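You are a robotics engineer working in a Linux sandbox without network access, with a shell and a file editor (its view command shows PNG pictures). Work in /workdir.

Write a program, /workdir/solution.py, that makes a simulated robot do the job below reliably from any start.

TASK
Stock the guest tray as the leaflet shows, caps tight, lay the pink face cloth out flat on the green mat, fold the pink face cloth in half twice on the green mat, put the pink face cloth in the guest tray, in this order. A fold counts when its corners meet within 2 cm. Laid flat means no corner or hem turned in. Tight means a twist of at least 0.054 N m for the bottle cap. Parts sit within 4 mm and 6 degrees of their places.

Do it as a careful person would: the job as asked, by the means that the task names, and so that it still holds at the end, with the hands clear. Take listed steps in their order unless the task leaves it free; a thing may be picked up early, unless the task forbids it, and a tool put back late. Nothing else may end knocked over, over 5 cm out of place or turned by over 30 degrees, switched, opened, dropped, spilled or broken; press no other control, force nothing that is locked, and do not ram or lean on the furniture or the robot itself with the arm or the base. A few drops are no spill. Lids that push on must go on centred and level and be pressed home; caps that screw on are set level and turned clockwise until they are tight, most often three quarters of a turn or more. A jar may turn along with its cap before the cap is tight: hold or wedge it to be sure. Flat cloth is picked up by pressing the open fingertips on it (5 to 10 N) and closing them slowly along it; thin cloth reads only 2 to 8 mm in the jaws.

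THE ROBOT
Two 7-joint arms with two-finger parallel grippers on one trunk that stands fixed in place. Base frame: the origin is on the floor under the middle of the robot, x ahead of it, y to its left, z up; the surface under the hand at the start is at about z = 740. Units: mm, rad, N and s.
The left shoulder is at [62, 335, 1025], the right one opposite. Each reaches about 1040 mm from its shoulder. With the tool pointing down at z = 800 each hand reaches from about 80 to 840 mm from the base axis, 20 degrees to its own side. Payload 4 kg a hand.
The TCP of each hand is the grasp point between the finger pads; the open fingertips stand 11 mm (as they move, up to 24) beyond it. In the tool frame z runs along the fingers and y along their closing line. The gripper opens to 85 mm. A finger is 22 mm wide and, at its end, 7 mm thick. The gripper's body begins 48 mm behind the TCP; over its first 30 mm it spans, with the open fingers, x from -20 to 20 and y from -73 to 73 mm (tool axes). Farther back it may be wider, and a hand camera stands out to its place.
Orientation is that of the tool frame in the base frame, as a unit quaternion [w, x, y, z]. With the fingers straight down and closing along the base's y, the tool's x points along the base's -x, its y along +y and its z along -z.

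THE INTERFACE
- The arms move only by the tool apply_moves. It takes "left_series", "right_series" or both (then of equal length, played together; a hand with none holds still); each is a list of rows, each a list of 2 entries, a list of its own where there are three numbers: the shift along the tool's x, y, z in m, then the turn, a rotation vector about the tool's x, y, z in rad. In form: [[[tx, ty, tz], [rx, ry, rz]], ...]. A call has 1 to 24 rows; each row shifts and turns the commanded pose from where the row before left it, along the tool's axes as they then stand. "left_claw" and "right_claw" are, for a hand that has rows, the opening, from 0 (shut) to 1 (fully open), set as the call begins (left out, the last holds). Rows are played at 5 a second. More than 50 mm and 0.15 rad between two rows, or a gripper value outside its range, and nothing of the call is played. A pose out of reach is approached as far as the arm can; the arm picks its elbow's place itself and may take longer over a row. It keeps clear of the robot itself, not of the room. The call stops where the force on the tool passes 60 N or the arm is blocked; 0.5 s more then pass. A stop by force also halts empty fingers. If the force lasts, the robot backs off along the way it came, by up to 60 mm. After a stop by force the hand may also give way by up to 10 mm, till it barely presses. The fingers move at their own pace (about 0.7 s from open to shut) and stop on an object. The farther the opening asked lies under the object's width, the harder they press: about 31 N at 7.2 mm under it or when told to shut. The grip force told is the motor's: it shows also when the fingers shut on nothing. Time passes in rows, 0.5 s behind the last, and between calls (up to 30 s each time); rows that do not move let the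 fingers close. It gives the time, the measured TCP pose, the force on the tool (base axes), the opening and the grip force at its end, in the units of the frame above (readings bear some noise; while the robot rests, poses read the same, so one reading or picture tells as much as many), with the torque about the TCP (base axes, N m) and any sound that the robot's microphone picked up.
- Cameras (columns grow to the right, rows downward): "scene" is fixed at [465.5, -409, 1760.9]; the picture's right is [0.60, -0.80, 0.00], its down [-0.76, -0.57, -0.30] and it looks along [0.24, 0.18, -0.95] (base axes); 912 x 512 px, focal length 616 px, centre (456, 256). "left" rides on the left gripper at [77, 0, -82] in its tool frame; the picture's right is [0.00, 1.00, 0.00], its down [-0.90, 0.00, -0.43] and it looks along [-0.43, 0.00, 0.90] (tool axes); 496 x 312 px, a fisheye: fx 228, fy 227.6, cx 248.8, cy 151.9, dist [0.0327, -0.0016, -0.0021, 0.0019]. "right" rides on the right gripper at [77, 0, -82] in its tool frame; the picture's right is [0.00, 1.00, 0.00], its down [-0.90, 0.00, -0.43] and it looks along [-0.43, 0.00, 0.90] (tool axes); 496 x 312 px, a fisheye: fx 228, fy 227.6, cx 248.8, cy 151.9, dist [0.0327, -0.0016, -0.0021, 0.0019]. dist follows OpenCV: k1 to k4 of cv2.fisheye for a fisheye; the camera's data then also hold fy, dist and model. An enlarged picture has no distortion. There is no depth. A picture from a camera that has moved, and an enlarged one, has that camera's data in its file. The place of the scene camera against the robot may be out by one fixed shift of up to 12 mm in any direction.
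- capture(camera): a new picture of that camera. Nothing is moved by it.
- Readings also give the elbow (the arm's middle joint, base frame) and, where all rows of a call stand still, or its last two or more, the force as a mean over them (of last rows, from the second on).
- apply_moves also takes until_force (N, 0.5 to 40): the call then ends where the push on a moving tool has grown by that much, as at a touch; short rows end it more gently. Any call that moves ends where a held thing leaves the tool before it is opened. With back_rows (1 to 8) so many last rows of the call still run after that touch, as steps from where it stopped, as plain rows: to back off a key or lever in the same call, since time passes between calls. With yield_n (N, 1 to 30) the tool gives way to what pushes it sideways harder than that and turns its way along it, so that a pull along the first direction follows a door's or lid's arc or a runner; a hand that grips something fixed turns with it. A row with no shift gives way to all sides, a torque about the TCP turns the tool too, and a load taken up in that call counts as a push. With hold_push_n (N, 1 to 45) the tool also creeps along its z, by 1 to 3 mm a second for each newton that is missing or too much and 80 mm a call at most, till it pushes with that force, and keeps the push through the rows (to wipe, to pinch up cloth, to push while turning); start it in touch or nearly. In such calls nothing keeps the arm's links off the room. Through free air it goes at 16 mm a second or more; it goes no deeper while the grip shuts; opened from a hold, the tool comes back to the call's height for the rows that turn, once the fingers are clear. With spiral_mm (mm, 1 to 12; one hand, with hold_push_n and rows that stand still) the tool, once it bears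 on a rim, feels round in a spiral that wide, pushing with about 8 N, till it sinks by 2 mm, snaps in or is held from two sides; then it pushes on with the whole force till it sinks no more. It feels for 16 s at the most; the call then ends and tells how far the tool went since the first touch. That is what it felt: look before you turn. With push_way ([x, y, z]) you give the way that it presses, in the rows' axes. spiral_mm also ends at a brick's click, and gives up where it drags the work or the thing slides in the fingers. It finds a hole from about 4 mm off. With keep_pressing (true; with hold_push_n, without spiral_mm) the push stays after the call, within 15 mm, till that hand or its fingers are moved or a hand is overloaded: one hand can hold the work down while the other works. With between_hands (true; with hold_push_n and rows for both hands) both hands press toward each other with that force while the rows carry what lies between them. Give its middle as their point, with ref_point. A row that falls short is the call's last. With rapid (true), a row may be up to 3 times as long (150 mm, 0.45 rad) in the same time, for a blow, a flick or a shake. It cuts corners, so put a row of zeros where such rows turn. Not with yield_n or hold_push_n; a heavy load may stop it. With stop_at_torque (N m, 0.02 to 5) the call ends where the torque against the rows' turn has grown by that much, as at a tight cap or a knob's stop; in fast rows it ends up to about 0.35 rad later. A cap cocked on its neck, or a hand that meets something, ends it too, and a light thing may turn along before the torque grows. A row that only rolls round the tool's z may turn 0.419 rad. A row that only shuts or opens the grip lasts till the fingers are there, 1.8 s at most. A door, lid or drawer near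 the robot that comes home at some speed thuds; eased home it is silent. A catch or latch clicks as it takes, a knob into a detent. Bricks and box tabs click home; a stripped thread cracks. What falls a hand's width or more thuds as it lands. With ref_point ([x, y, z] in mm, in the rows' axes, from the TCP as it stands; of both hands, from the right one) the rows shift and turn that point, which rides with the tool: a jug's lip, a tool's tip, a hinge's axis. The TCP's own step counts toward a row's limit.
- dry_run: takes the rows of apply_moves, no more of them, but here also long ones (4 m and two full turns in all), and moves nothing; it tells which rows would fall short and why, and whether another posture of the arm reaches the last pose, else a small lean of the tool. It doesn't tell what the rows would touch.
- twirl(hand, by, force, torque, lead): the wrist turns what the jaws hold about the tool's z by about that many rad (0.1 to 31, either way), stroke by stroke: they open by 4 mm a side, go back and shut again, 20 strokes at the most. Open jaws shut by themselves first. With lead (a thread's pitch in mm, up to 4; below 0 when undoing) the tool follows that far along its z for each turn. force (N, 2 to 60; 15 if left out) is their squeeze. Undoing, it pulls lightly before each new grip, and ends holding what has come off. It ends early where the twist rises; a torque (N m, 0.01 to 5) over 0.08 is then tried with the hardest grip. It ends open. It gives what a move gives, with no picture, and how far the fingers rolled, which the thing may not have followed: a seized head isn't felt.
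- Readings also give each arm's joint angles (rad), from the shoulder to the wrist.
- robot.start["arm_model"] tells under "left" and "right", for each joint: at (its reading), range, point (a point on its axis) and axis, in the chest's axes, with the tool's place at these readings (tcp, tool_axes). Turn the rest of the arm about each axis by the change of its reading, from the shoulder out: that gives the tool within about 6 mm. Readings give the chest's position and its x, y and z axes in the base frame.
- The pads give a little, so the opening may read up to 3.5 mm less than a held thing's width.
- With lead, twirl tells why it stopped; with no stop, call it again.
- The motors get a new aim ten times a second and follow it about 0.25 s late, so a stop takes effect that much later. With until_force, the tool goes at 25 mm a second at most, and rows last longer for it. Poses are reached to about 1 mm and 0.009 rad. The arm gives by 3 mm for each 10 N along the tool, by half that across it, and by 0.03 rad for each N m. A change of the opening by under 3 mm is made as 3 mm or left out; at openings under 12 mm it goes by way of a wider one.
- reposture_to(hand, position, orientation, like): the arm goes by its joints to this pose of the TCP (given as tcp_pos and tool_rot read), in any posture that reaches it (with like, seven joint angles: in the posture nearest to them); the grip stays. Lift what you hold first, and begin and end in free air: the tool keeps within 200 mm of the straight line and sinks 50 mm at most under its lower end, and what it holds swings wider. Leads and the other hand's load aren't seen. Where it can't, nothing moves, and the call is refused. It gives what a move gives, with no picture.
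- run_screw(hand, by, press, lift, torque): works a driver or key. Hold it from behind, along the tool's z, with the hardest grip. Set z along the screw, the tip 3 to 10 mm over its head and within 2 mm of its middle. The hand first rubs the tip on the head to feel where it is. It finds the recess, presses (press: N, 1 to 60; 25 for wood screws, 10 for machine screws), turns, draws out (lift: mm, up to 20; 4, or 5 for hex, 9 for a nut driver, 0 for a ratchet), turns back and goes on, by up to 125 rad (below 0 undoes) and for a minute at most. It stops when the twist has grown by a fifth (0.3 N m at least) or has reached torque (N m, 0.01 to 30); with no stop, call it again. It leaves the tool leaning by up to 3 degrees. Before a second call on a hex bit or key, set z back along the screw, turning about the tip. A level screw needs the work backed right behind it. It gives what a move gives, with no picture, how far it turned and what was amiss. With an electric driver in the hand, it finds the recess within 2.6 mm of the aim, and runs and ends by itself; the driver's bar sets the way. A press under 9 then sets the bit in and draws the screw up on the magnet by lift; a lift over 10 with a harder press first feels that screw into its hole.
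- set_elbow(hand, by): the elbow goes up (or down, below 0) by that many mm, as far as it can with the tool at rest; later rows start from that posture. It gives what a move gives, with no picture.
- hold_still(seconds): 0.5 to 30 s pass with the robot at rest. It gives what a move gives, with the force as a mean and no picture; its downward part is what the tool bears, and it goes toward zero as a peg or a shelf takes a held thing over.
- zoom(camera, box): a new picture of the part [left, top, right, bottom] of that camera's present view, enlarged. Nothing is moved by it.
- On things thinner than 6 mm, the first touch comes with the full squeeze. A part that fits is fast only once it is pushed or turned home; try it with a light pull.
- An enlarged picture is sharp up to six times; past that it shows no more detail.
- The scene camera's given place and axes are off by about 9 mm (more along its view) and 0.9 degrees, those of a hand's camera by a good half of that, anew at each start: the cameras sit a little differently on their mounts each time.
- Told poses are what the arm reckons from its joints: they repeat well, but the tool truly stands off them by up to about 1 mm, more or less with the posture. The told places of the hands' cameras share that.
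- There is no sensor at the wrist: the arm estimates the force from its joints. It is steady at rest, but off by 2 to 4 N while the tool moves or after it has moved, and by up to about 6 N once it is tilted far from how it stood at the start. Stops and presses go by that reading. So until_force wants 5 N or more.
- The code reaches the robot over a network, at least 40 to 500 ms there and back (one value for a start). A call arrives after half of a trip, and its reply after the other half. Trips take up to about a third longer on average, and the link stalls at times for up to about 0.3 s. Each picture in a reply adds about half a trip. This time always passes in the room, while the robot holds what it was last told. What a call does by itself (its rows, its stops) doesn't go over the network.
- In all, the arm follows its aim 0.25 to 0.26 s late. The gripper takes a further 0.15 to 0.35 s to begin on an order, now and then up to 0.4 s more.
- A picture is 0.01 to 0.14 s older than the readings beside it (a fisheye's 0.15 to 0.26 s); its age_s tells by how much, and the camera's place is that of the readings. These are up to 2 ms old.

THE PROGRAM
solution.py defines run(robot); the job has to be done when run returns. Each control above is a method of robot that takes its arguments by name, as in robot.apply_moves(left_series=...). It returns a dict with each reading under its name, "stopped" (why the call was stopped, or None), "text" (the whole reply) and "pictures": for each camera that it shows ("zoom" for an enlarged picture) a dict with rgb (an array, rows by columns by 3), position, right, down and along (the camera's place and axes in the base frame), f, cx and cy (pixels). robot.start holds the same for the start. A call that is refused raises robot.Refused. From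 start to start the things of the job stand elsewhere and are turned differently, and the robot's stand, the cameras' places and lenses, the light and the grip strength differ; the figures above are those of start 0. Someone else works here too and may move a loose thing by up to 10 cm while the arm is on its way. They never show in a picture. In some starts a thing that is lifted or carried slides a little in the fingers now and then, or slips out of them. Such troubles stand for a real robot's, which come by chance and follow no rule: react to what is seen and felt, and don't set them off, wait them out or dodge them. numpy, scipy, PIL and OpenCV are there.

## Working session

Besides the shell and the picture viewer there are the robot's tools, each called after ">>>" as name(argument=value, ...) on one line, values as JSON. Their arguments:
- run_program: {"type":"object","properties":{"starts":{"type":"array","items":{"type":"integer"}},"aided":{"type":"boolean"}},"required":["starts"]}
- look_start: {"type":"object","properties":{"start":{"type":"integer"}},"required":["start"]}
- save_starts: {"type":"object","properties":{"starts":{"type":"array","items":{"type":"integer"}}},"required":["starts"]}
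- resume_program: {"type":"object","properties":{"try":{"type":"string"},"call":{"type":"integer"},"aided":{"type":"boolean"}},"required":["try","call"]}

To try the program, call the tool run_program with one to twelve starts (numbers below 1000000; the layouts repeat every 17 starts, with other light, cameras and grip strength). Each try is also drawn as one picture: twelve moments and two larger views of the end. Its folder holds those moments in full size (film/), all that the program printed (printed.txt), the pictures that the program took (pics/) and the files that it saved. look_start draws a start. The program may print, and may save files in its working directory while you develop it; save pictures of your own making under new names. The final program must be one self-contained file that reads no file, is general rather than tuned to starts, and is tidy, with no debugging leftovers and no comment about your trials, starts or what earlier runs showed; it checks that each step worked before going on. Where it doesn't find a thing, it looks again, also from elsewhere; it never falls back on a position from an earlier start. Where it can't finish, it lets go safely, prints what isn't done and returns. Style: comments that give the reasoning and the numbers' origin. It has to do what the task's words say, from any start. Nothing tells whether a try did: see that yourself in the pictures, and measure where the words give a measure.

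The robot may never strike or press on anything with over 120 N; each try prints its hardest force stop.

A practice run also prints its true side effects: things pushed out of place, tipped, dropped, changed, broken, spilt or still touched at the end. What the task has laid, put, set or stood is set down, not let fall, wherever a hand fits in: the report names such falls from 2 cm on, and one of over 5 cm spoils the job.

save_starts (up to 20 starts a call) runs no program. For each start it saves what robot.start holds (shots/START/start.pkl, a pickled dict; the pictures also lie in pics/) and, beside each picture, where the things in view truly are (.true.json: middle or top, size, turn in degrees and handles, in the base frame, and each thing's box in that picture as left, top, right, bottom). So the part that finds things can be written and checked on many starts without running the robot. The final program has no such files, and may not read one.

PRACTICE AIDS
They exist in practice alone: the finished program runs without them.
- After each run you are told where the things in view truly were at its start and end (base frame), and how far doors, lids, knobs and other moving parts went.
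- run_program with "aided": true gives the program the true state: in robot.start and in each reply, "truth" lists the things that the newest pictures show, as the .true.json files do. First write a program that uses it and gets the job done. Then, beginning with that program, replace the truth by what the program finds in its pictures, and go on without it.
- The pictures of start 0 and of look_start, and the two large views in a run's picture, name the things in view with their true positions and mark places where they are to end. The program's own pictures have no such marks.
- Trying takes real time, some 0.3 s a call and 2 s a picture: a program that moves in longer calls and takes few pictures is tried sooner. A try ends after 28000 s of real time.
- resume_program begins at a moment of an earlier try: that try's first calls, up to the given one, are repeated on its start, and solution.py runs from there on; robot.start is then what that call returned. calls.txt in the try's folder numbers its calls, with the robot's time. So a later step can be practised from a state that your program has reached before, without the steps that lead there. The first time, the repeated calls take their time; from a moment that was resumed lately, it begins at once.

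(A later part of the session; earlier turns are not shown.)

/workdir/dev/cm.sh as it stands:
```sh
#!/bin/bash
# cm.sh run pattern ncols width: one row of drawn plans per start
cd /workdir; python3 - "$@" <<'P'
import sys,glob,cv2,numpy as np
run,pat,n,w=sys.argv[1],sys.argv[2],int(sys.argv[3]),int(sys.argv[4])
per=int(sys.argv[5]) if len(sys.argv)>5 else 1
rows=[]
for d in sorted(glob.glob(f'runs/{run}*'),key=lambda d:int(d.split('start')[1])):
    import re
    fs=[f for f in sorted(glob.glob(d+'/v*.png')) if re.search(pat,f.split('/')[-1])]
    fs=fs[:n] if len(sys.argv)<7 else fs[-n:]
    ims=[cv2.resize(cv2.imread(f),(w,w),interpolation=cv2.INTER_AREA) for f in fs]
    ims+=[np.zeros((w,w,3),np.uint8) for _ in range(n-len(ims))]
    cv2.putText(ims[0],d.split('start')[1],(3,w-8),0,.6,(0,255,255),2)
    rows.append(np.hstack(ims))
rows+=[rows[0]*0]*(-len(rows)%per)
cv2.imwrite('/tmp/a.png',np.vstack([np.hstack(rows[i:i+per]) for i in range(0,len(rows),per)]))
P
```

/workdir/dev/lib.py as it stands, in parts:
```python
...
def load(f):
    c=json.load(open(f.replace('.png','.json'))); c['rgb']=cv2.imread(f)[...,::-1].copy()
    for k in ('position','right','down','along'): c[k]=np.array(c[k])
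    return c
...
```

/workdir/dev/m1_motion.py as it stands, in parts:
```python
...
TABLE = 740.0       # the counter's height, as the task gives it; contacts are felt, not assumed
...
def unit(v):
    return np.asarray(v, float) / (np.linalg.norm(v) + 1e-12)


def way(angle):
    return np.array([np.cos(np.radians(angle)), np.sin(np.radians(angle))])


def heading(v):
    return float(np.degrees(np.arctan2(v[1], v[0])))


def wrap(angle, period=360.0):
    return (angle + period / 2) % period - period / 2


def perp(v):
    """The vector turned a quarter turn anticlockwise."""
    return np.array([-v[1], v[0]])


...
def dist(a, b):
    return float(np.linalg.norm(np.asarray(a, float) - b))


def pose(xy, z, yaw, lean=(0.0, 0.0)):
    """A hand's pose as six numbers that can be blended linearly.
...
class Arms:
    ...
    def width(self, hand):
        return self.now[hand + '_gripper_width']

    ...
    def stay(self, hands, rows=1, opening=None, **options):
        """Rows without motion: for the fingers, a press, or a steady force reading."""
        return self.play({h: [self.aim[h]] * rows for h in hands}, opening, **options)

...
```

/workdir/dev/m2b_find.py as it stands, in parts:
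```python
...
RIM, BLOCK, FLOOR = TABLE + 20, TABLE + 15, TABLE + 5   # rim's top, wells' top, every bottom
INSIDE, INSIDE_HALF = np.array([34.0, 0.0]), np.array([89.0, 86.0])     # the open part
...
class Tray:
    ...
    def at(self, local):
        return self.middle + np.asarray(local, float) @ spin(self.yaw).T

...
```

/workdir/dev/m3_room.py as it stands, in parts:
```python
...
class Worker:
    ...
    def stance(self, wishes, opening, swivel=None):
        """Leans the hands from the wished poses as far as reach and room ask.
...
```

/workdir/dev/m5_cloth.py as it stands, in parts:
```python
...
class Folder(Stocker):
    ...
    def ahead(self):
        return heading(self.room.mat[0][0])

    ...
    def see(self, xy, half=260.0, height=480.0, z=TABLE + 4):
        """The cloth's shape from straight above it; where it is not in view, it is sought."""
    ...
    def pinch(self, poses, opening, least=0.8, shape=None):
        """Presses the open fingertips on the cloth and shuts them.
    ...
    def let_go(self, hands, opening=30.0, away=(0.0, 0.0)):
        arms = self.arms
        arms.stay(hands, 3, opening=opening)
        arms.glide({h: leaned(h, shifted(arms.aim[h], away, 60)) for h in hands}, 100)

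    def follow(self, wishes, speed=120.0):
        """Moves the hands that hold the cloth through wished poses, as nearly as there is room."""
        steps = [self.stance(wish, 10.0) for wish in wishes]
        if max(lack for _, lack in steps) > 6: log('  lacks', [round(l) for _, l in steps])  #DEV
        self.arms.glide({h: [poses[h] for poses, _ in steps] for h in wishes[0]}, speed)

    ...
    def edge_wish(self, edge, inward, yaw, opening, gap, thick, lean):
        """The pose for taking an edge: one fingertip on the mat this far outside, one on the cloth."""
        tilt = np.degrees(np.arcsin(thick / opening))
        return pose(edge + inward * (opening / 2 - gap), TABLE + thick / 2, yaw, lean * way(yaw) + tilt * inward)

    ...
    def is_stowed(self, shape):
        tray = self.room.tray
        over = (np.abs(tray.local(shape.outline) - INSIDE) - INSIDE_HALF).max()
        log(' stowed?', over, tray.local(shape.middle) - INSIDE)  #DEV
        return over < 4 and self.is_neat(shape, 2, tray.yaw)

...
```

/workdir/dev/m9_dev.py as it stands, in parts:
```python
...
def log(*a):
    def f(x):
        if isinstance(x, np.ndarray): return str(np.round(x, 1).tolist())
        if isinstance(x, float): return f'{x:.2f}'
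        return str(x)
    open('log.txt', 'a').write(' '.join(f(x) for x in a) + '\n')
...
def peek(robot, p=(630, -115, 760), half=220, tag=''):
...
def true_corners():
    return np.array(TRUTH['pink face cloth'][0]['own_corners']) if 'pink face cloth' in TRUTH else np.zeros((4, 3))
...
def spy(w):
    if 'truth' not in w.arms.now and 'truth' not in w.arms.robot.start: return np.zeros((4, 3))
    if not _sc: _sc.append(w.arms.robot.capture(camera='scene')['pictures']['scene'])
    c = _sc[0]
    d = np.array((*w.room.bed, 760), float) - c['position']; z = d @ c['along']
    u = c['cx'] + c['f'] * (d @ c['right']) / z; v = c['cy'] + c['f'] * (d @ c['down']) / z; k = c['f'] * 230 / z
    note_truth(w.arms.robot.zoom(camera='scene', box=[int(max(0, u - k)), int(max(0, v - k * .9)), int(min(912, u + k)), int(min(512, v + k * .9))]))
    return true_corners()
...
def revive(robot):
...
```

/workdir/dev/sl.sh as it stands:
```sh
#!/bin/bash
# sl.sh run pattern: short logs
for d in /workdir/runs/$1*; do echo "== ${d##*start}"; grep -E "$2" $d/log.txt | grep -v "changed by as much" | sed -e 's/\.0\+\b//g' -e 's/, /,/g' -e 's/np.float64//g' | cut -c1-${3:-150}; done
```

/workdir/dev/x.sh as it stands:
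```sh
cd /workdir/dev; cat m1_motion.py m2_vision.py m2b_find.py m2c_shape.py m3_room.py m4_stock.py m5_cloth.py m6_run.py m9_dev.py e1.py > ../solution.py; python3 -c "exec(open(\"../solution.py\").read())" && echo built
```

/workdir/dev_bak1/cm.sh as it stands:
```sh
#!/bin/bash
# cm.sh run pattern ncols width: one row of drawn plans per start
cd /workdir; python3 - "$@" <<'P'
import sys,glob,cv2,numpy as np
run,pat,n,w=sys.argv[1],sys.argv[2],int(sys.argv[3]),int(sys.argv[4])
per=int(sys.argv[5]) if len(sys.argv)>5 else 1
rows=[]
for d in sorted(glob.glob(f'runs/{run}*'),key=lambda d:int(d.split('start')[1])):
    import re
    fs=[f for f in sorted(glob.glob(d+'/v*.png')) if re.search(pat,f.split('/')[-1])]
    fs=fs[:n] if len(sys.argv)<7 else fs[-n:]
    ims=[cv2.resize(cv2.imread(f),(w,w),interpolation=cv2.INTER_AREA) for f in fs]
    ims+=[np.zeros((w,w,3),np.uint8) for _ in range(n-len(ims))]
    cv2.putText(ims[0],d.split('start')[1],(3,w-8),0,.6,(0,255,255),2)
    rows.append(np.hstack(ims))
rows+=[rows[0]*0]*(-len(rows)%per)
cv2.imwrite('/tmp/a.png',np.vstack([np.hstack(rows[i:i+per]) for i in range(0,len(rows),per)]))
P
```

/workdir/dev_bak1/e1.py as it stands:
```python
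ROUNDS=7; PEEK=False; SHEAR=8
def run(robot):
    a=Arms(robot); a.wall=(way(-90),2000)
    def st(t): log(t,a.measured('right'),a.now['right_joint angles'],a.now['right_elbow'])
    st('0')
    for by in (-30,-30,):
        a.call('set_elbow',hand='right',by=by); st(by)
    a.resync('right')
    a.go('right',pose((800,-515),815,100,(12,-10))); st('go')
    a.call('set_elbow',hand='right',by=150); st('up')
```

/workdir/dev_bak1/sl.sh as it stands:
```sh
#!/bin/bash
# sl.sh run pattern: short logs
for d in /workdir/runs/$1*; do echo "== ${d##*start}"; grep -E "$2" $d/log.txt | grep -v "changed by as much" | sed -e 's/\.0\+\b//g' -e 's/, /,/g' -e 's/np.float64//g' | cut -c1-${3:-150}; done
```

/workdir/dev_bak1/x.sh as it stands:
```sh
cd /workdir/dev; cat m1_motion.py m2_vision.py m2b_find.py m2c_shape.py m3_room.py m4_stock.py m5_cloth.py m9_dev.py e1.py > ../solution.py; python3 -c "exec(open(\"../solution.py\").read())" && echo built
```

>>> run_program(starts=[104,210,216,219], aided=true)

```text
start 104: the program ran to its end; ended at 2593 s after 1155 calls; force stops 0; side effects: none; picture: runs/032_start104/film.png
truly, at the start (base frame, mm): guest tray middle [545.0, -383.0, 750.0], turned 69.0 degrees; little shampoo bottle middle [531.0, -289.0, 780.0], turned 69.0 degrees; little lotion bottle middle [496.0, -382.0, 780.0], turned 69.0 degrees; round soap middle [611.0, -325.0, 757.0], turned 69.0 degrees; bottle cap middle [555.0, -357.0, 753.0], turned 69.0 degrees; bottle cap middle [584.0, -420.0, 753.0], turned 69.0 degrees; pink face cloth middle [850.0, -446.0, 763.0], its own corners [[855.0, -372.0, 745.0], [803.0, -455.0, 743.0], [880.0, -582.0, 743.0], [922.0, -366.0, 744.0]], 32% lying open; green mat top [690.0, -165.0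, 740.0], turned -90.0 degrees; guest tray inside top [557.0, -352.0, 745.0], turned 69.0 degrees; yellow t-shirt middle [674.0, 104.0, 763.0], its own corners (two of the hem, then the upper outer ends) [[585.0, 85.0, 742.0], [655.0, 26.0, 755.0], [729.0, 17.0, 751.0], [639.0, 206.0, 741.0]], the middle of its top edge [781.0, 72.0, 754.0], 24% lying open
truly, at the end (base frame, mm): guest tray middle [780.0, -486.0, 750.0], turned 78.0 degrees; little shampoo bottle middle [703.0, -563.0, 780.0], turned 78.0 degrees; little lotion bottle middle [753.0, -573.0, 780.0], turned 78.0 degrees; round soap middle [810.0, -587.0, 757.0], turned 78.0 degrees; bottle cap middle [753.0, -573.0, 814.0], turned -102.0 degrees; bottle cap middle [703.0, -563.0, 814.0], turned -102.0 degrees; pink face cloth middle [730.0, -183.0, 745.0], its own corners [[855.0, -51.0, 745.0], [870.0, -295.0, 743.0], [605.0, -326.0, 746.0], [595.0, -49.0, 743.0]], 89% lying open; green mat top [690.0, -165.0, 740.0], turned -90.0 degrees; guest tray inside top [787.0, -453.0, 745.0], turned 78.0 degrees; guest tray leaflet middle [973.0, -141.0, 873.0], turned -92.0 degrees; yellow t-shirt middle [674.0, 104.0, 763.0], its own corners (two of the hem, then the upper outer ends) [[585.0, 85.0, 742.0], [655.0, 26.0, 755.0], [729.0, 17.0, 751.0], [639.0, 206.0, 741.0]], the middle of its top edge [781.0, 72.0, 754.0], 24% lying open; laundry basket middle [965.0, 305.0, 765.0], turned -90.0 degrees
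Not done: putting the cloth in the tray; the cloth does not come to lie flat.

start 210: the program ran to its end; ended at 1090 s after 611 calls; force stops 0; side effects: none; picture: runs/032_start210/film.png
truly, at the start (base frame, mm): guest tray middle [454.0, -337.0, 750.0], turned 139.0 degrees; little shampoo bottle middle [362.0, -316.0, 780.0], turned 139.0 degrees; little lotion bottle middle [436.0, -382.0, 780.0], turned 139.0 degrees; round soap middle [423.0, -254.0, 757.0], turned 139.0 degrees; bottle cap middle [433.0, -318.0, 753.0], turned 139.0 degrees; bottle cap middle [502.0, -312.0, 753.0], turned 139.0 degrees; pink face cloth middle [787.0, -401.0, 762.0], its own corners [[798.0, -322.0, 744.0], [735.0, -400.0, 743.0], [794.0, -541.0, 743.0], [870.0, -330.0, 744.0]], 32% lying open; green mat top [640.0, -115.0, 740.0], turned -90.0 degrees; guest tray inside top [429.0, -314.0, 745.0], turned 139.0 degrees; yellow t-shirt middle [624.0, 155.0, 763.0], its own corners (two of the hem, then the upper outer ends) [[535.0, 135.0, 742.0], [605.0, 76.0, 755.0], [679.0, 67.0, 751.0], [589.0, 256.0, 741.0]], the middle of its top edge [731.0, 122.0, 754.0], 24% lying open
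truly, at the end (base frame, mm): guest tray middle [454.0, -334.0, 750.0], turned 138.0 degrees; little shampoo bottle middle [482.0, -440.0, 780.0], turned 139.0 degrees; little lotion bottle middle [518.0, -401.0, 780.0], turned 139.0 degrees; round soap middle [557.0, -358.0, 757.0], turned 138.0 degrees; bottle cap middle [518.0, -401.0, 814.0], turned -41.0 degrees; bottle cap middle [482.0, -440.0, 814.0], turned -41.0 degrees; pink face cloth middle [438.0, -309.0, 762.0], its own corners [[445.0, -387.0, 749.0], [441.0, -402.0, 748.0], [424.0, -397.0, 757.0], [448.0, -338.0, 749.0]], 25% lying open; green mat top [640.0, -115.0, 740.0], turned -90.0 degrees; guest tray inside top [429.0, -311.0, 745.0], turned 138.0 degrees; folded blue t-shirt middle [611.0, 394.0, 770.0], turned -89.0 degrees; folded blue t-shirt middle [607.0, 387.0, 750.0], turned -91.0 degrees; yellow t-shirt middle [624.0, 155.0, 763.0], its own corners (two of the hem, then the upper outer ends) [[535.0, 135.0, 742.0], [605.0, 76.0, 755.0], [679.0, 67.0, 751.0], [589.0, 256.0, 741.0]], the middle of its top edge [731.0, 122.0, 754.0], 24% lying open
Done.

start 216: the program ran to its end; ended at 791 s after 445 calls; force stops 0; side effects: none; picture: runs/032_start216/film.png
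truly, at the start (base frame, mm): guest tray middle [495.0, -412.0, 750.0], turned 33.0 degrees; little shampoo bottle middle [540.0, -328.0, 780.0], turned 33.0 degrees; little lotion bottle middle [456.0, -382.0, 780.0], turned 33.0 degrees; round soap middle [583.0, -404.0, 757.0], turned 33.0 degrees; bottle cap middle [518.0, -396.0, 753.0], turned 33.0 degrees; bottle cap middle [505.0, -464.0, 753.0], turned 33.0 degrees; pink face cloth middle [752.0, -358.0, 761.0], its own corners [[778.0, -287.0, 745.0], [699.0, -349.0, 743.0], [731.0, -499.0, 743.0], [849.0, -303.0, 744.0]], 34% lying open; green mat top [640.0, -115.0, 740.0], turned -90.0 degrees; guest tray inside top [523.0, -393.0, 745.0], turned 33.0 degrees; yellow t-shirt middle [624.0, 154.0, 763.0], its own corners (two of the hem, then the upper outer ends) [[535.0, 135.0, 742.0], [605.0, 76.0, 755.0], [679.0, 67.0, 751.0], [589.0, 256.0, 741.0]], the middle of its top edge [731.0, 122.0, 754.0], 24% lying open
truly, at the end (base frame, mm): guest tray middle [496.0, -405.0, 750.0], turned 33.0 degrees; little shampoo bottle middle [387.0, -405.0, 780.0], turned 35.0 degrees; little lotion bottle middle [414.0, -448.0, 780.0], turned 37.0 degrees; round soap middle [448.0, -500.0, 757.0], turned 33.0 degrees; bottle cap middle [414.0, -448.0, 814.0], turned -143.0 degrees; bottle cap middle [387.0, -405.0, 814.0], turned -144.0 degrees; pink face cloth middle [523.0, -396.0, 760.0], its own corners [[540.0, -311.0, 753.0], [535.0, -308.0, 758.0], [551.0, -313.0, 768.0], [543.0, -322.0, 748.0]], 25% lying open; green mat top [640.0, -115.0, 740.0], turned -90.0 degrees; guest tray inside top [524.0, -387.0, 745.0], turned 33.0 degrees; folded blue t-shirt middle [611.0, 394.0, 770.0], turned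 -89.0 degrees; folded blue t-shirt middle [607.0, 387.0, 750.0], turned -91.0 degrees; yellow t-shirt middle [624.0, 154.0, 763.0], its own corners (two of the hem, then the upper outer ends) [[535.0, 135.0, 742.0], [605.0, 76.0, 755.0], [679.0, 67.0, 751.0], [589.0, 256.0, 741.0]], the middle of its top edge [731.0, 122.0, 754.0], 24% lying open
Done.

start 219: the program ran to its end; ended at 835 s after 511 calls; force stops 0; side effects: none; picture: runs/032_start219/film.png
truly, at the start (base frame, mm): guest tray middle [482.0, -468.0, 750.0], turned 99.0 degrees; little shampoo bottle middle [424.0, -392.0, 780.0], turned 99.0 degrees; little lotion bottle middle [439.0, -490.0, 780.0], turned 99.0 degrees; round soap middle [511.0, -385.0, 757.0], turned 99.0 degrees; bottle cap middle [478.0, -440.0, 753.0], turned 99.0 degrees; bottle cap middle [535.0, -480.0, 753.0], turned 99.0 degrees; pink face cloth middle [772.0, -533.0, 761.0], its own corners [[790.0, -456.0, 749.0], [716.0, -523.0, 743.0], [752.0, -673.0, 743.0], [860.0, -473.0, 745.0]], 34% lying open; green mat top [640.0, -215.0, 740.0], turned -90.0 degrees; guest tray inside top [477.0, -435.0, 745.0], turned 99.0 degrees; yellow t-shirt middle [624.0, 55.0, 763.0], its own corners (two of the hem, then the upper outer ends) [[535.0, 35.0, 742.0], [605.0, -24.0, 755.0], [679.0, -33.0, 751.0], [589.0, 156.0, 741.0]], the middle of its top edge [731.0, 22.0, 754.0], 24% lying open
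truly, at the end (base frame, mm): guest tray middle [483.0, -528.0, 750.0], turned 99.0 degrees; little shampoo bottle middle [439.0, -628.0, 780.0], turned 100.0 degrees; little lotion bottle middle [490.0, -619.0, 780.0], turned 100.0 degrees; round soap middle [548.0, -610.0, 757.0], turned 99.0 degrees; bottle cap middle [439.0, -628.0, 814.0], turned -81.0 degrees; bottle cap middle [490.0, -619.0, 814.0], turned -80.0 degrees; pink face cloth middle [665.0, -198.0, 743.0], its own corners [[535.0, -55.0, 743.0], [526.0, -334.0, 743.0], [794.0, -339.0, 743.0], [807.0, -68.0, 746.0]], 98% lying open; green mat top [640.0, -215.0, 740.0], turned -90.0 degrees; guest tray inside top [478.0, -495.0, 745.0], turned 99.0 degrees; folded blue t-shirt middle [611.0, 294.0, 770.0], turned -89.0 degrees; folded blue t-shirt middle [607.0, 287.0, 750.0], turned -91.0 degrees; yellow t-shirt middle [624.0, 55.0, 763.0], its own corners (two of the hem, then the upper outer ends) [[535.0, 35.0, 742.0], [605.0, -24.0, 755.0], [679.0, -33.0, 751.0], [589.0, 156.0, 741.0]], the middle of its top edge [731.0, 22.0, 754.0], 24% lying open; guest tray leaflet middle [945.0, -148.0, 873.0], turned -83.0 degrees
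Not done: folding the cloth, putting the cloth in the tray; the cloth does not stay neat.
```

```bash
cd /workdir; bash dev/sl.sh 032_start21 'MARK|^C |neat|moved|stow|pinch|beyond|lacks|slide|tips' 130
```

```text
== 210
slide [-40,-40] 0
MARK flat 557.60
C 562.60 [735,-400,743] [[59,-141,0],[63,78,1],[135,70,1]] spread 224.27
 beyond 263.62
 pinch [('l',7.2,[751,-55,27,-37]),('r',4.1,[745,119,8,-13])]
C 614 [512,79,743] [[97,-191,0],[-19,-352,6],[115,-118,9]] spread 352.51
 beyond 27.23
 pinch [('r',7.5,[745,78,1,0])]
C 641.20 [581,-98,743] [[-46,-174,0],[134,34,0],[19,148,2]] spread 328.50
 beyond 8.99
 pinch [('r',7.5,[749,98,0,0])]
C 670.90 [663,-28,742] [[26,108,1],[-105,-180,1],[-53,27,18]] spread 316.39
 beyond 17.20
 pinch [('r',9.6,[752,-23,-0,0])]
C 700.90 [654,-62,742] [[54,-176,1],[-80,6,14],[67,-84,26]] spread 226.01
 beyond -31.72
 pinch [('r',9.9,[752,30,0,-0])]
C 730.90 [664,-276,743] [[46,181,0],[-94,221,16],[72,145,30]] spread 240.16
 beyond -3.04
 pinch [('l',3.5,[750,-47,9,-9]),('r',6.7,[745,89,1,12])]
C 780.10 [515,-289,743] [[114,250,0],[-56,379,0],[123,170,5]] spread 383.11
 beyond 38.84
 pinch [('l',7.5,[747,-107,-4,-13]),('r',6.4,[748,58,7,11])]
C 826.80 [809,-234,743] [[-1,259,0],[-207,309,0],[29,209,7]] spread 371.93
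 beyond 25.12
 pinch [('r',4.3,[747,170,22,-4])]
  lacks [0,12,1,0,0]
C 859.30 [736,-54,743] [[-165,58,0],[-23,63,1],[-177,63,25]] spread 187.88
 beyond -15.98
 pinch [('l',3.2,[750,-26,34,-17]),('r',6.4,[743,144,-1,1])]
C 910 [594,-232,743] [[-65,149,9],[192,9,14],[194,218,30]] spread 292.66
 beyond -16.88
 pinch [('r',7.5,[747,148,15,-8])]
C 940.50 [598,-235,743] [[164,181,2],[-74,153,8],[-70,281,26]] spread 289.59
 beyond 3.79
 pinch [('l',3.2,[744,-15,12,-3]),('r',4.3,[744,154,5,-3])]
C 984.50 [506,28,743] [[22,-278,0],[292,-259,0],[275,13,8]] spread 390.31
 beyond -10.44
 neat? 0 [-2,-2.3,-2,2.1] 4.17
MARK stage0 984.50
 moved? 0 12144 9720
 pinch [('l',4.9,[744,-86,7,-15]),('r',4.3,[745,94,6,15])]
C 1016.10 [793,-231,743] [[-22,276,3],[-17,275,11],[1,3,17]] spread 276.88
 beyond -6.42
 neat? 1 [-0,-3,1.6,4] 3.19
MARK stage1 1016.10
 moved? 0 13588 7568
 pinch [('r',8.1,[746,5,9,14])]
 tips [725.8,2.5,768.7,2.8,18.4,-19.7] 6.70
C 1036.40 [771,38,743] [[6,-1,5],[8,6,10],[6,-7,21]] spread 13.15
 beyond -7.57
 neat? 2 [2.1,7.2,3.9,-2.4] 3.26
MARK stage2 1036.40
slide [39.1,44] -0.14
MARK stow 1055.40
stow 0 [[647.8,-106.6],[788.2,-98.9],[778.7,46.5],[637.3,29.2]] [4,7,16,5] 0
 moved? 0 14940 12572
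 pinch [('r',14.8,[749,3,9,16])]
 tips [400.3,-285.8,760,-132.3,2.1,-15.5] 12.50
C 1089.80 [441,-402,748] [[4,15,1],[7,64,1],[-17,5,9]] spread 64.38
 stowed? -7.70 [-7.4,-5.3]
 neat? 2 [6.1,4.8,-8.2,-5.7] 10.28
== 216
slide [0,-20] 0
MARK flat 599.60
C 605 [699,-349,743] [[32,-150,0],[150,46,1],[79,62,2]] spread 228.78
 beyond 218.98
 pinch [('r',6.5,[745,-41,11,-9])]
C 634.20 [606,-90,743] [[115,-52,0],[-92,122,0],[-28,-104,3]] spread 270.42
 beyond -19.16
 pinch [('l',5,[745,-34,10,-7]),('r',4.3,[744,136,-8,8])]
C 679.60 [485,34,743] [[267,-280,0],[272,-7,1],[-4,-278,3]] spread 386.90
 beyond -16.93
 neat? 0 [-2.7,-1.7,-5.5,0.1] 3.74
MARK stage0 679.60
 moved? 0 11924 4236
 pinch [('l',4.3,[745,-90,6,-15]),('r',2.9,[745,90,7,15])]
C 712.90 [746,-248,743] [[4,277,1],[0,3,10],[3,277,11]] spread 277.03
 beyond -16.86
 neat? 1 [-1.1,-1.4,-2.6,3.1] 2.56
MARK stage1 712.90
 moved? 0 13168 6700
 pinch [('r',9.4,[745,0,10,13])]
 tips [696.7,-10.6,768.9,-1.2,14,-22.6] 8.60
C 735.60 [750,22,744] [[0,-1,5],[1,1,11],[1,-9,21]] spread 10
 beyond -24.09
 neat? 2 [1.8,5.2,-0.2,-3.2] 5.17
MARK stage2 735.60
slide [0.2,22.8] -0.24
MARK stow 756.30
stow 0 [[614,-113.2],[754.3,-115.5],[751.7,28.2],[613.6,22.1]] [4,5,17,1] 270
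 moved? 0 15084 12192
 pinch [('r',15.1,[749,-1,11,15])]
 tips [544.8,-417.7,760,33.6,1.7,15.5] 13.70
C 790.40 [543,-322,748] [[-3,11,5],[-8,14,10],[8,9,20]] spread 16.76
 stowed? -0.90 [-8.1,-6.4]
 neat? 2 [2.7,4.2,-4.9,-5] 8.16
== 219
slide [0,-60] 0
MARK flat 520.40
C 525.30 [716,-523,743] [[36,-150,0],[144,50,2],[74,67,6]] spread 227.30
 beyond 294.68
 pinch [('r',5.6,[746,-38,14,-11])]
C 551.20 [656,-204,743] [[134,8,0],[-26,-111,1],[-105,137,1]] spread 271.59
 beyond -17.07
 pinch [('l',5.3,[746,-17,12,-4]),('r',4.3,[743,147,2,-1])]
C 595.90 [535,-55,743] [[-9,-279,0],[259,-284,0],[272,-13,3]] spread 386.93
 beyond -4.94
 neat? 0 [-0.7,-0.5,-3.6,1.7] 4.78
MARK stage0 595.90
 moved? 660 12088 10000
C 615.40 [535,-55,743] [[-9,-279,0],[259,-284,0],[272,-13,3]] spread 386.93
 beyond -6.06
 beyond -6.06
 neat? 0 [-3.5,-3.3,-6.1,-0.5] 5.08
MARK stage0 615.40
 moved? 740 12100 9688
C 634.50 [535,-55,743] [[-9,-279,0],[259,-284,0],[272,-13,3]] spread 386.93
 beyond -5.85
 beyond -5.85
 neat? 0 [-3.4,-3.2,-6.4,-0.9] 4.57
MARK stage0 634.50
 moved? 860 12256 9676
C 653.70 [535,-55,743] [[-9,-279,0],[259,-284,0],[272,-13,3]] spread 386.93
 beyond -6.18
 beyond -6.18
 neat? 0 [-3.7,-3.6,-6.3,-0.4] 4.57
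MARK stage0 653.70
 moved? 632 12252 9636
C 673 [535,-55,743] [[-9,-279,0],[259,-284,0],[272,-13,3]] spread 386.93
 beyond -5.93
 beyond -5.93
 neat? 0 [-3.3,-3.2,-6.2,-0.5] 4.69
MARK stage0 673
 moved? 700 12244 9680
C 692.20 [535,-55,743] [[-9,-279,0],[259,-284,0],[272,-13,3]] spread 386.93
 beyond -5.91
 beyond -5.91
 neat? 0 [-3.5,-3.4,-6.1,-0.5] 5.02
MARK stage0 692.20
 moved? 800 12144 9720
C 711.60 [535,-55,743] [[-9,-279,0],[259,-284,0],[272,-13,3]] spread 386.93
 beyond -5.84
 beyond -5.84
 neat? 0 [-3.5,-3.3,-6.3,-0.8] 4.76
MARK stage0 711.60
 moved? 668 12232 9680
C 730.80 [535,-55,743] [[-9,-279,0],[259,-284,0],[272,-13,3]] spread 386.93
 beyond -6.04
 beyond -6.04
 neat? 0 [-3.4,-3.2,-6.3,-0.6] 4.96
MARK stage0 730.80
 moved? 928 12232 9656
C 750.20 [535,-55,743] [[-9,-279,0],[259,-284,0],[272,-13,3]] spread 386.93
 beyond -5.95
 beyond -5.95
 neat? 0 [-3.6,-3.4,-6.2,-0.4] 4.77
MARK stage0 750.20
 moved? 844 12240 9712
C 770.20 [535,-55,743] [[-9,-279,0],[259,-284,0],[272,-13,3]] spread 386.93
 beyond -6.26
 beyond -6.26
 neat? 0 [-3.2,-3,-6.1,-0.4] 4.97
MARK stage0 770.20
 moved? 792 12256 9684
C 790.80 [535,-55,743] [[-9,-279,0],[259,-284,0],[272,-13,3]] spread 386.93
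 beyond -5.99
 beyond -5.99
 neat? 0 [-3.3,-3.5,-6.3,-0.4] 4.81
MARK stage0 790.80
 moved? 824 12184 9700
C 810.90 [535,-55,743] [[-9,-279,0],[259,-284,0],[272,-13,3]] spread 386.93
 beyond -5.80
 beyond -5.80
 neat? 0 [-3.3,-3.2,-5.9,-0.3] 4.72
MARK stage0 810.90
 moved? 756 12128 9648
C 830.10 [535,-55,743] [[-9,-279,0],[259,-284,0],[272,-13,3]] spread 386.93
 beyond -5.91
 beyond -5.91
 neat? 0 [-3.3,-3.1,-6.2,-0.5] 4.62
```

```bash
cd /workdir; bash dev/sl.sh 032_start104 'MARK|^C |neat|moved|stow|lacks|slide|tips|^holds|tow' 120 | head -70;  bash dev/cm.sh 032_start210 cloth 14 240; python3 -c "
import cv2,numpy as np
a=cv2.imread('/tmp/a.png'); a=np.hstack([a,a[:,:240]*0]); cv2.imwrite('/tmp/a.png',np.vstack([a[:,i*1200:(i+1)*1200] for i in range(3)]))"
```

```text
== 104
slide [-30,-90] 0
MARK flat 621.10
C 627 [803,-455,743] [[77,-127,0],[119,89,1],[52,83,2]] spread 220.05
holds False 0.31 []
tow [889.6,-551.9] False
C 658.10 [781,-225,743] [[7,116,0],[-42,49,1],[-195,143,15]] spread 241.81
holds False 0.36 [((0.2),74,180,(0,1)),((0.15),53,0,(0,0)),((0.04),19,0,(0,0))]
C 711.40 [774,-67,743] [[-273,16,0],[-76,-268,2],[-240,-217,6]] spread 345.64
holds False 0.78 [((0.6),41,0,(0,0)),((0.76),22,0,(0,0)),((0.05),63,180,(0,0)),((0.04),72,0,(0,0))]
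C 758 [842,-27,743] [[-270,-3,0],[-262,-281,1],[12,-272,1]] spread 389.72
 neat? 0 [-1.8,-1.6,-2.7,-1.2] 5.88
MARK stage0 758
 moved? 0 12552 8668
C 795.10 [837,-301,743] [[-9,276,0],[16,5,9],[-5,278,20]] spread 278.04
 neat? 1 [-1.1,-2.3,-1.3,-1.8] 3.36
MARK stage1 795.10
 moved? 92 13424 3824
 tips [786,-65.1,771,2.5,20.2,-19.5] 8
C 819.40 [831,-32,743] [[6,3,7],[4,12,14],[-7,-2,20]] spread 17.80
 neat? 2 [-1,8.9,1.5,-4.2] 6.13
MARK stage2 819.40
slide [30.6,92.9] -0.10
MARK stow 841.60
stow 0 [[711,-173.4],[848.2,-163.3],[837.4,-16.3],[699.4,-39.6]] [80,4,15,2] 270
 moved? 112 15248 9728
 tips [595.8,-359.2,760,69.7,-7.8,13.5] 11.20
C 878.50 [530,-286,748] [[21,6,3],[-4,19,6],[10,14,16]] spread 28.18
 stowed? -9.06 [-9,-1.6]
 neat? 2 [-2,-12.3,4.7,-4.6] 9.70
C 882.40 [530,-286,748] [[21,6,3],[-4,19,6],[10,14,16]] spread 28.18
slide [200,-110] 8
MARK flat 920
C 930.10 [719,-400,748] [[20,9,3],[-6,18,5],[9,15,16]] spread 27.51
holds True 0.26 []
tow [727.8,-401.3] True
C 962 [817,-171,743] [[-178,117,1],[15,5,2],[-207,138,3]] spread 258.79
holds False 0.37 []
tow [807.6,-167] False
C 993.10 [731,-46,744] [[12,-8,4],[-125,9,7],[-109,-10,9]] spread 138.05
holds False 0.32 [((0.15),63,0,(0,0)),((0.15),52,180,(0,0)),((0.07),33,0,(0,0)),((0.03),51,0,(0,0)),((0.02),66,180,(0,1)
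  lacks [6]
C 1049 [708,-255,743] [[11,-21,0],[-165,192,4],[-158,178,7]] spread 276.31
holds True 0.47 [((0.41),56,180,(0,0)),((0.4),10,0,(0,0)),((0.08),10,0,(0,0)),((0.02),70,180,(0,1)),((0.02),79,180,(0,1)
C 1102 [691,-302,743] [[-1,273,3],[-73,4,6],[-66,271,8]] spread 278.92
holds False 0.61 [((0.97),0,0,(0,0)),((0.2),45,180,(0,0)),((0.05),46,180,(0,0)),((0.02),33,0,(0,0)),((0.02),42,0,(0,0))]
tow [671.3,-45.2] False
C 1135.40 [661,-70,743] [[-79,-229,2],[-42,-217,6],[-74,14,11]] spread 243.05
holds False 0.40 [((0.15),45,180,(0,0)),((0.04),47,180,(0,0)),((0.02),62,0,(0,0)),((0.03),57,0,(0,0)),((0.04),0,0,(0,0))
C 1184.40 [506,-296,743] [[216,42,0],[282,255,0],[12,265,8]] spread 380.20
holds False 0.94 [((0.53),37,0,(0,0)),((0.47),45,180,(0,0)),((0.06),74,0,(1,0)),((0.03),74,0,(0,0)),((0.08),0,0,(0,0))]
C 1236.10 [576,-290,743] [[272,4,0],[0,277,1],[274,276,2]] spread 388.91
 neat? 0 [-3.7,-2,-4.1,0.5] 4.01
MARK stage0 1236.10
 moved? 0 12284 9704
C 1272.30 [838,-10,743] [[4,-279,0],[0,2,8],[3,-275,19]] spread 281.03
 neat? 1 [-1.2,0.1,-3.4,0.6] 3.57
MARK stage1 1272.30
 moved? 76 13452 5800
 tips [790.9,-50.5,769.8,2.2,21.5,-18] 8
C 1296.80 [840,-20,743] [[0,2,5],[4,8,11],[2,-5,22]] spread 13.15
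 neat? 2 [0.7,7.1,0.9,-1.7] 3.62
MARK stage2 1296.80
slide [-202.1,116.3] -8.45
MARK stow 1326.80
stow 0 [[710.8,-156.2],[849.9,-153.4],[844.6,-7.9],[705.7,-19.5]] [82,4,15,2] 270
 moved? 28 14860 9144
 tips [607.8,-354.6,760,70.3,-7.9,13.5] 13.70
C 1362.80 [541,-277,748] [[11,14,5],[-11,9,6],[8,11,20]] spread 22.56
 stowed? -4.16 [-9.5,-2.6]
```

View /tmp/a.png

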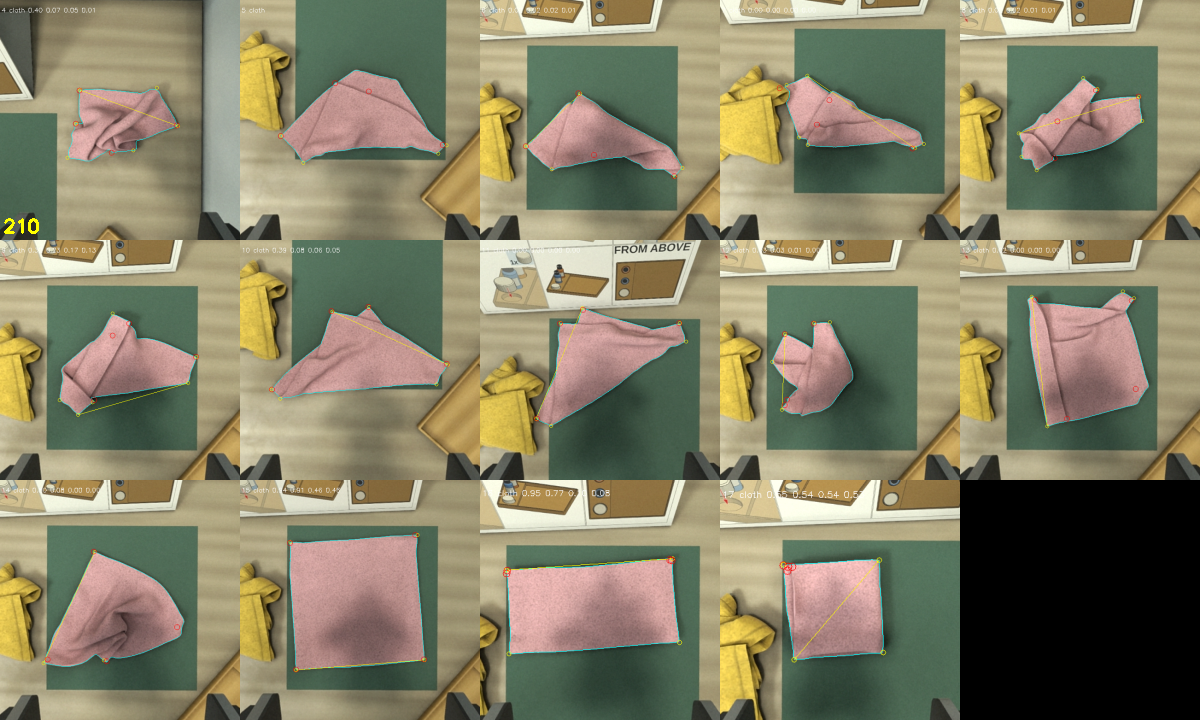

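```bash
cd /workdir; grep -E "^C|stowed|MARK stow|^stow" runs/032_start104/log.txt | grep -B2 "stowed" | cut -c1-140 | grep -v "^--" | grep -E "^C"; python3 - <<'P'
import cv2,numpy as np,glob
fs=[sorted(glob.glob('runs/032_start210/v*cloth.png'))[-1],sorted(glob.glob('runs/032_start216/v*cloth.png'))[-1]]
l=[x for x in open('runs/032_start104/log.txt') if x.startswith(('C ',' stowed'))]
g=sorted(glob.glob('runs/032_start104/v*cloth.png')); n=-1
for x in l:
    if x.startswith('C '): n+=1
    else: fs.append(g[n])
ims=[cv2.resize(cv2.imread(f),(400,400)) for f in fs[:6]]
ims+=[ims[0]*0]*(6-len(ims))
cv2.imwrite('/tmp/a.png',np.vstack([np.hstack(ims[:3]),np.hstack(ims[3:])]))
P
ls runs/032_start2*/mark*stow* runs/032_start104/mark*stow*
```

```text
C 878.50 [530.0, -286.0, 748.0] [[21.0, 6.0, 3.0], [-4.0, 19.0, 6.0], [10.0, 14.0, 16.0]] spread 28.18
C 1362.80 [541.0, -277.0, 748.0] [[11.0, 14.0, 5.0], [-11.0, 9.0, 6.0], [8.0, 11.0, 20.0]] spread 22.56
C 1957.30 [851.0, -494.0, 748.0] [[-7.0, -9.0, 5.0], [-5.0, 6.0, 7.0], [-29.0, -15.0, 15.0]] spread 32.65
runs/032_start104/mark_stow_1327.pkl
runs/032_start104/mark_stow_1919.pkl
runs/032_start104/mark_stow_842.pkl
runs/032_start210/mark_stow_1055.pkl
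runs/032_start216/mark_stow_756.pkl
```

View /tmp/a.png

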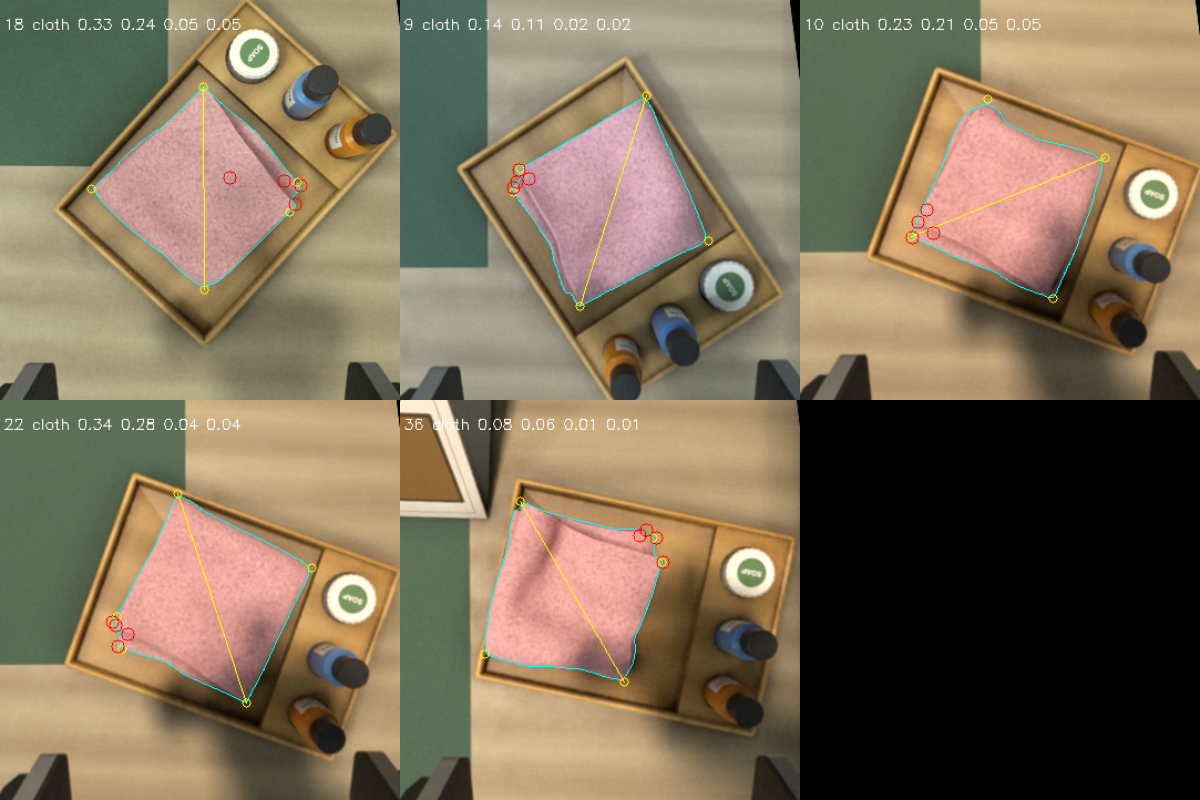

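```bash
cd /workdir; cat > dev/st.py <<'P'
# st.py file... : embeds marks in dev/states.py and prints the calls to resume at
import sys,pickle,base64,os
sts=[pickle.load(open(f,'rb')) for f in sys.argv[1:]]
open('/workdir/dev/states.py','w').write('STATES=%r\n'%base64.b64encode(pickle.dumps(sts)))
for f,s in zip(sys.argv[1:],sts):
    c=[l.split() for l in open(os.path.dirname(f)+'/calls.txt')]
    k=[x for x in c if abs(float(x[1])-s['clock'])<0.06 and x[3] not in('zoom','capture')]
    print(f,k)
P
python3 dev/st.py runs/032_start216/mark_stow_756.pkl runs/032_start104/mark_stow_842.pkl runs/032_start210/mark_stow_1055.pkl
sed -i 's/m9_dev.py e1.py/m9_dev.py states.py e1.py/' dev/x.sh
cat > dev/e_stow.py <<'P'
def stow_x(self, shape, side, at, W, gap, thick, path, press=7):
    arms, tray, box = self.arms, self.room.tray, shape.box(self.ahead())
    a, b = (box[3], box[2]) if side == 'open' else (box[0], box[1])
    edge, inward = a + at * (b - a), perp(unit(b - a)) * (-1 if side == 'open' else 1)
    c0 = spy(self); order = np.argsort(c0[:, 2]); sgn = 1 if side == 'open' else -1
    def st(tag, out, c=None):
        c = (spy(self) if c is None else c)[order]
        F = np.column_stack([sgn * out, -perp(sgn * out)])   # toward the open side, toward the hems
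        d = np.linalg.norm(c[:, None, :2] - c[:, :2], axis=2)
        log('X', tag, np.round((c[1:, :2] - c[0, :2]) @ F).astype(int).tolist(), 'z', (c[:, 2] - 740).astype(int).tolist(), 'spread', round(d.max()), 'w', arms.width('right'), 'tip', np.round((c[0, :2] - arms.aim['right'][:2]) @ F).astype(int).tolist())
    st('before', -inward, c0)
    wish = self.edge_wish(edge, inward, heading(b - a), W, gap, thick, 10)
    poses, lack = self.stance({'right': wish}, W, swivel=5.0)
    middle = tray.at(INSIDE)
    options = []
    for lead in tray.yaw + np.arange(0, 360, 90):
        yaw = poses['right'][3] + wrap(lead - heading(-inward))
        off = (at - 0.5) * dist(a, b) * way(yaw)
        wishes = [{'right': pose(middle + off + forward * way(lead), FLOOR + z, yaw, 10 * way(yaw) + lean * way(lead))} for forward, z, lean in path]
        ends = self.stance(wishes[-1], 50.0)
        over = 40 * (abs(wrap(lead - tray.yaw)) < 10)
        options.append((ends[1] * 10 + dist(ends[0]['right'][4:], wishes[-1]['right'][4:]) + abs(yaw) / 30 + over, lead, wishes))
    _, lead, wishes = min(options, key=lambda option: option[0])
    log('X stow', lack, poses['right'][3:], [round(o[0]) for o in options], lead - tray.yaw)
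    if not self.pinch(poses, W, 3.6): return
    st('pinch', -inward)
    first = arms.aim['right'].copy()
    lifts = [{'right': pose(first[:2] + forward * inward, TABLE + z, first[3], first[4:])} for forward, z in ((10, 45), (70, 155), (70, 195))]
    self.follow(lifts + wishes[:1])
    arms.stay(['right'], 3); st('hang', way(lead)); peek(arms.robot, arms.aim['right'][:3] - (0, 0, 60), 150)
    self.follow(wishes[1:], 100); st('laid', way(lead))
    self.let_go(['right'], 50.0, 5 * way(lead))
    shape = self.see(self.room.tray.at(INSIDE), 180.0, 360.0, FLOOR + 12)
    st('free', way(lead), true_corners()); self.is_stowed(shape)
def run(robot):
    w, shape = revive(robot)
    log('X var', VAR)
    stow_x(w, shape, *VAR)
P
cat > dev/v.sh <<'P'
#!/bin/bash
cd /workdir/dev; (echo "VAR=$2"; cat $1) > e1.py; bash x.sh
P
bash dev/v.sh e_stow.py "('open',0.65,50,4,16,((-85,190,-12),(-85,145,-12),(-40,80,-12),(20,25,-12),(42,15,-12)))"
```

```text
runs/032_start216/mark_stow_756.pkl [['428', '756.3', 's', 'apply_moves']]
runs/032_start104/mark_stow_842.pkl [['447', '841.6', 's', 'apply_moves']]
runs/032_start210/mark_stow_1055.pkl [['593', '1055.4', 's', 'apply_moves']]
built
```

>>> resume_program(try="032_start216", call=428, aided=true)

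```text
start 216: the program ran to its end; ended at 793 s after 21 calls; force stops 0; side effects: none; picture: runs/033_start216/film.png
truly, at the start (base frame, mm): guest tray middle [495.0, -412.0, 750.0], turned 33.0 degrees; little shampoo bottle middle [540.0, -328.0, 780.0], turned 33.0 degrees; little lotion bottle middle [456.0, -382.0, 780.0], turned 33.0 degrees; round soap middle [583.0, -404.0, 757.0], turned 33.0 degrees; bottle cap middle [518.0, -396.0, 753.0], turned 33.0 degrees; bottle cap middle [505.0, -464.0, 753.0], turned 33.0 degrees; pink face cloth middle [752.0, -358.0, 761.0], its own corners [[778.0, -287.0, 745.0], [699.0, -349.0, 743.0], [731.0, -499.0, 743.0], [849.0, -303.0, 744.0]], 34% lying open; green mat top [640.0, -115.0, 740.0], turned -90.0 degrees; guest tray inside top [523.0, -393.0, 745.0], turned 33.0 degrees; yellow t-shirt middle [624.0, 154.0, 763.0], its own corners (two of the hem, then the upper outer ends) [[535.0, 135.0, 742.0], [605.0, 76.0, 755.0], [679.0, 67.0, 751.0], [589.0, 256.0, 741.0]], the middle of its top edge [731.0, 122.0, 754.0], 24% lying open
truly, at the end (base frame, mm): guest tray middle [496.0, -405.0, 750.0], turned 33.0 degrees; little shampoo bottle middle [387.0, -405.0, 780.0], turned 35.0 degrees; little lotion bottle middle [414.0, -448.0, 780.0], turned 37.0 degrees; round soap middle [448.0, -500.0, 757.0], turned 33.0 degrees; bottle cap middle [414.0, -448.0, 814.0], turned -143.0 degrees; bottle cap middle [387.0, -405.0, 814.0], turned -144.0 degrees; pink face cloth middle [532.0, -397.0, 760.0], its own corners [[525.0, -303.0, 748.0], [529.0, -301.0, 753.0], [541.0, -308.0, 768.0], [544.0, -327.0, 748.0]], 26% lying open; green mat top [640.0, -115.0, 740.0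], turned -90.0 degrees; guest tray inside top [524.0, -387.0, 745.0], turned 33.0 degrees; folded blue t-shirt middle [611.0, 394.0, 770.0], turned -89.0 degrees; folded blue t-shirt middle [607.0, 387.0, 750.0], turned -91.0 degrees; yellow t-shirt middle [624.0, 154.0, 763.0], its own corners (two of the hem, then the upper outer ends) [[535.0, 135.0, 742.0], [605.0, 76.0, 755.0], [679.0, 67.0, 751.0], [589.0, 256.0, 741.0]], the middle of its top edge [731.0, 122.0, 754.0], 24% lying open
```

```bash
cd /workdir; d=$(ls -d runs/* | tail -1); echo $d; grep -E "^X|stowed|neat|revived|pinch" $d/log.txt; ls $d/pics
```

```text
runs/033_start216
revived 756.30 756.30
X var ('open', 0.65, 50, 4, 16, ((-85, 190, -12), (-85, 145, -12), (-40, 80, -12), (20, 25, -12), (42, 15, -12)))
X before [[-1, 0], [1, 1], [-9, 1]] z [4, 9, 15, 25] spread 10 w 85.30 tip [417, 273]
X stow 0.01 [2.5, 15.3, -18.0] [42, 1, 22, 5] 90.00
 pinch [('r', 12.2, [751.0, 2.0, 16.0, -18.0])]
X pinch [[-4, 8], [-3, 8], [-24, 11]] z [3, 10, 32, 42] spread 27 w 12.20 tip [20, 20]
X hang [[-8, 3], [-8, -1], [-29, 9]] z [190, 191, 219, 222] spread 30 w 10.10 tip [21, 27]
X laid [[14, 0], [14, -3], [0, 7]] z [7, 18, 46, 48] spread 17 w 9.70 tip [-3, 29]
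X free [[31, -3], [30, 2], [17, 8]] z [8, 8, 13, 28] spread 31 w 85.30 tip [11, 91]
 stowed? 1.15 [0.6, -13.2]
 neat? 2 [3.9, 17.6, -17.2, 3.4] 7.29
480_scene.json
480_scene.png
481_zoom.json
481_zoom.png
486_zoom.json
486_zoom.png
490_zoom.json
490_zoom.png
491_zoom.json
491_zoom.png
493_zoom.json
493_zoom.png
499_right.json
499_right.png
500_zoom.json
500_zoom.png
```

```bash
cd /workdir; cat > dev/zm.sh <<'P'
#!/bin/bash
# zm.sh : montage of the zooms of the last run
cd /workdir; python3 - "$@" <<'Q'
import sys,glob,cv2,numpy as np
d=sorted(glob.glob('runs/*'))[-1]
fs=sorted(glob.glob(d+'/pics/*zoom.png'))[int(sys.argv[1]):]
ims=[cv2.resize(cv2.imread(f),(440,380)) for f in fs][:6]
ims+=[ims[0]*0]*(-len(ims)%3)
cv2.imwrite('/tmp/a.png',np.vstack([np.hstack(ims[i:i+3]) for i in range(0,len(ims),3)]))
Q
P
bash dev/zm.sh 0
```

```text
(no output)
```

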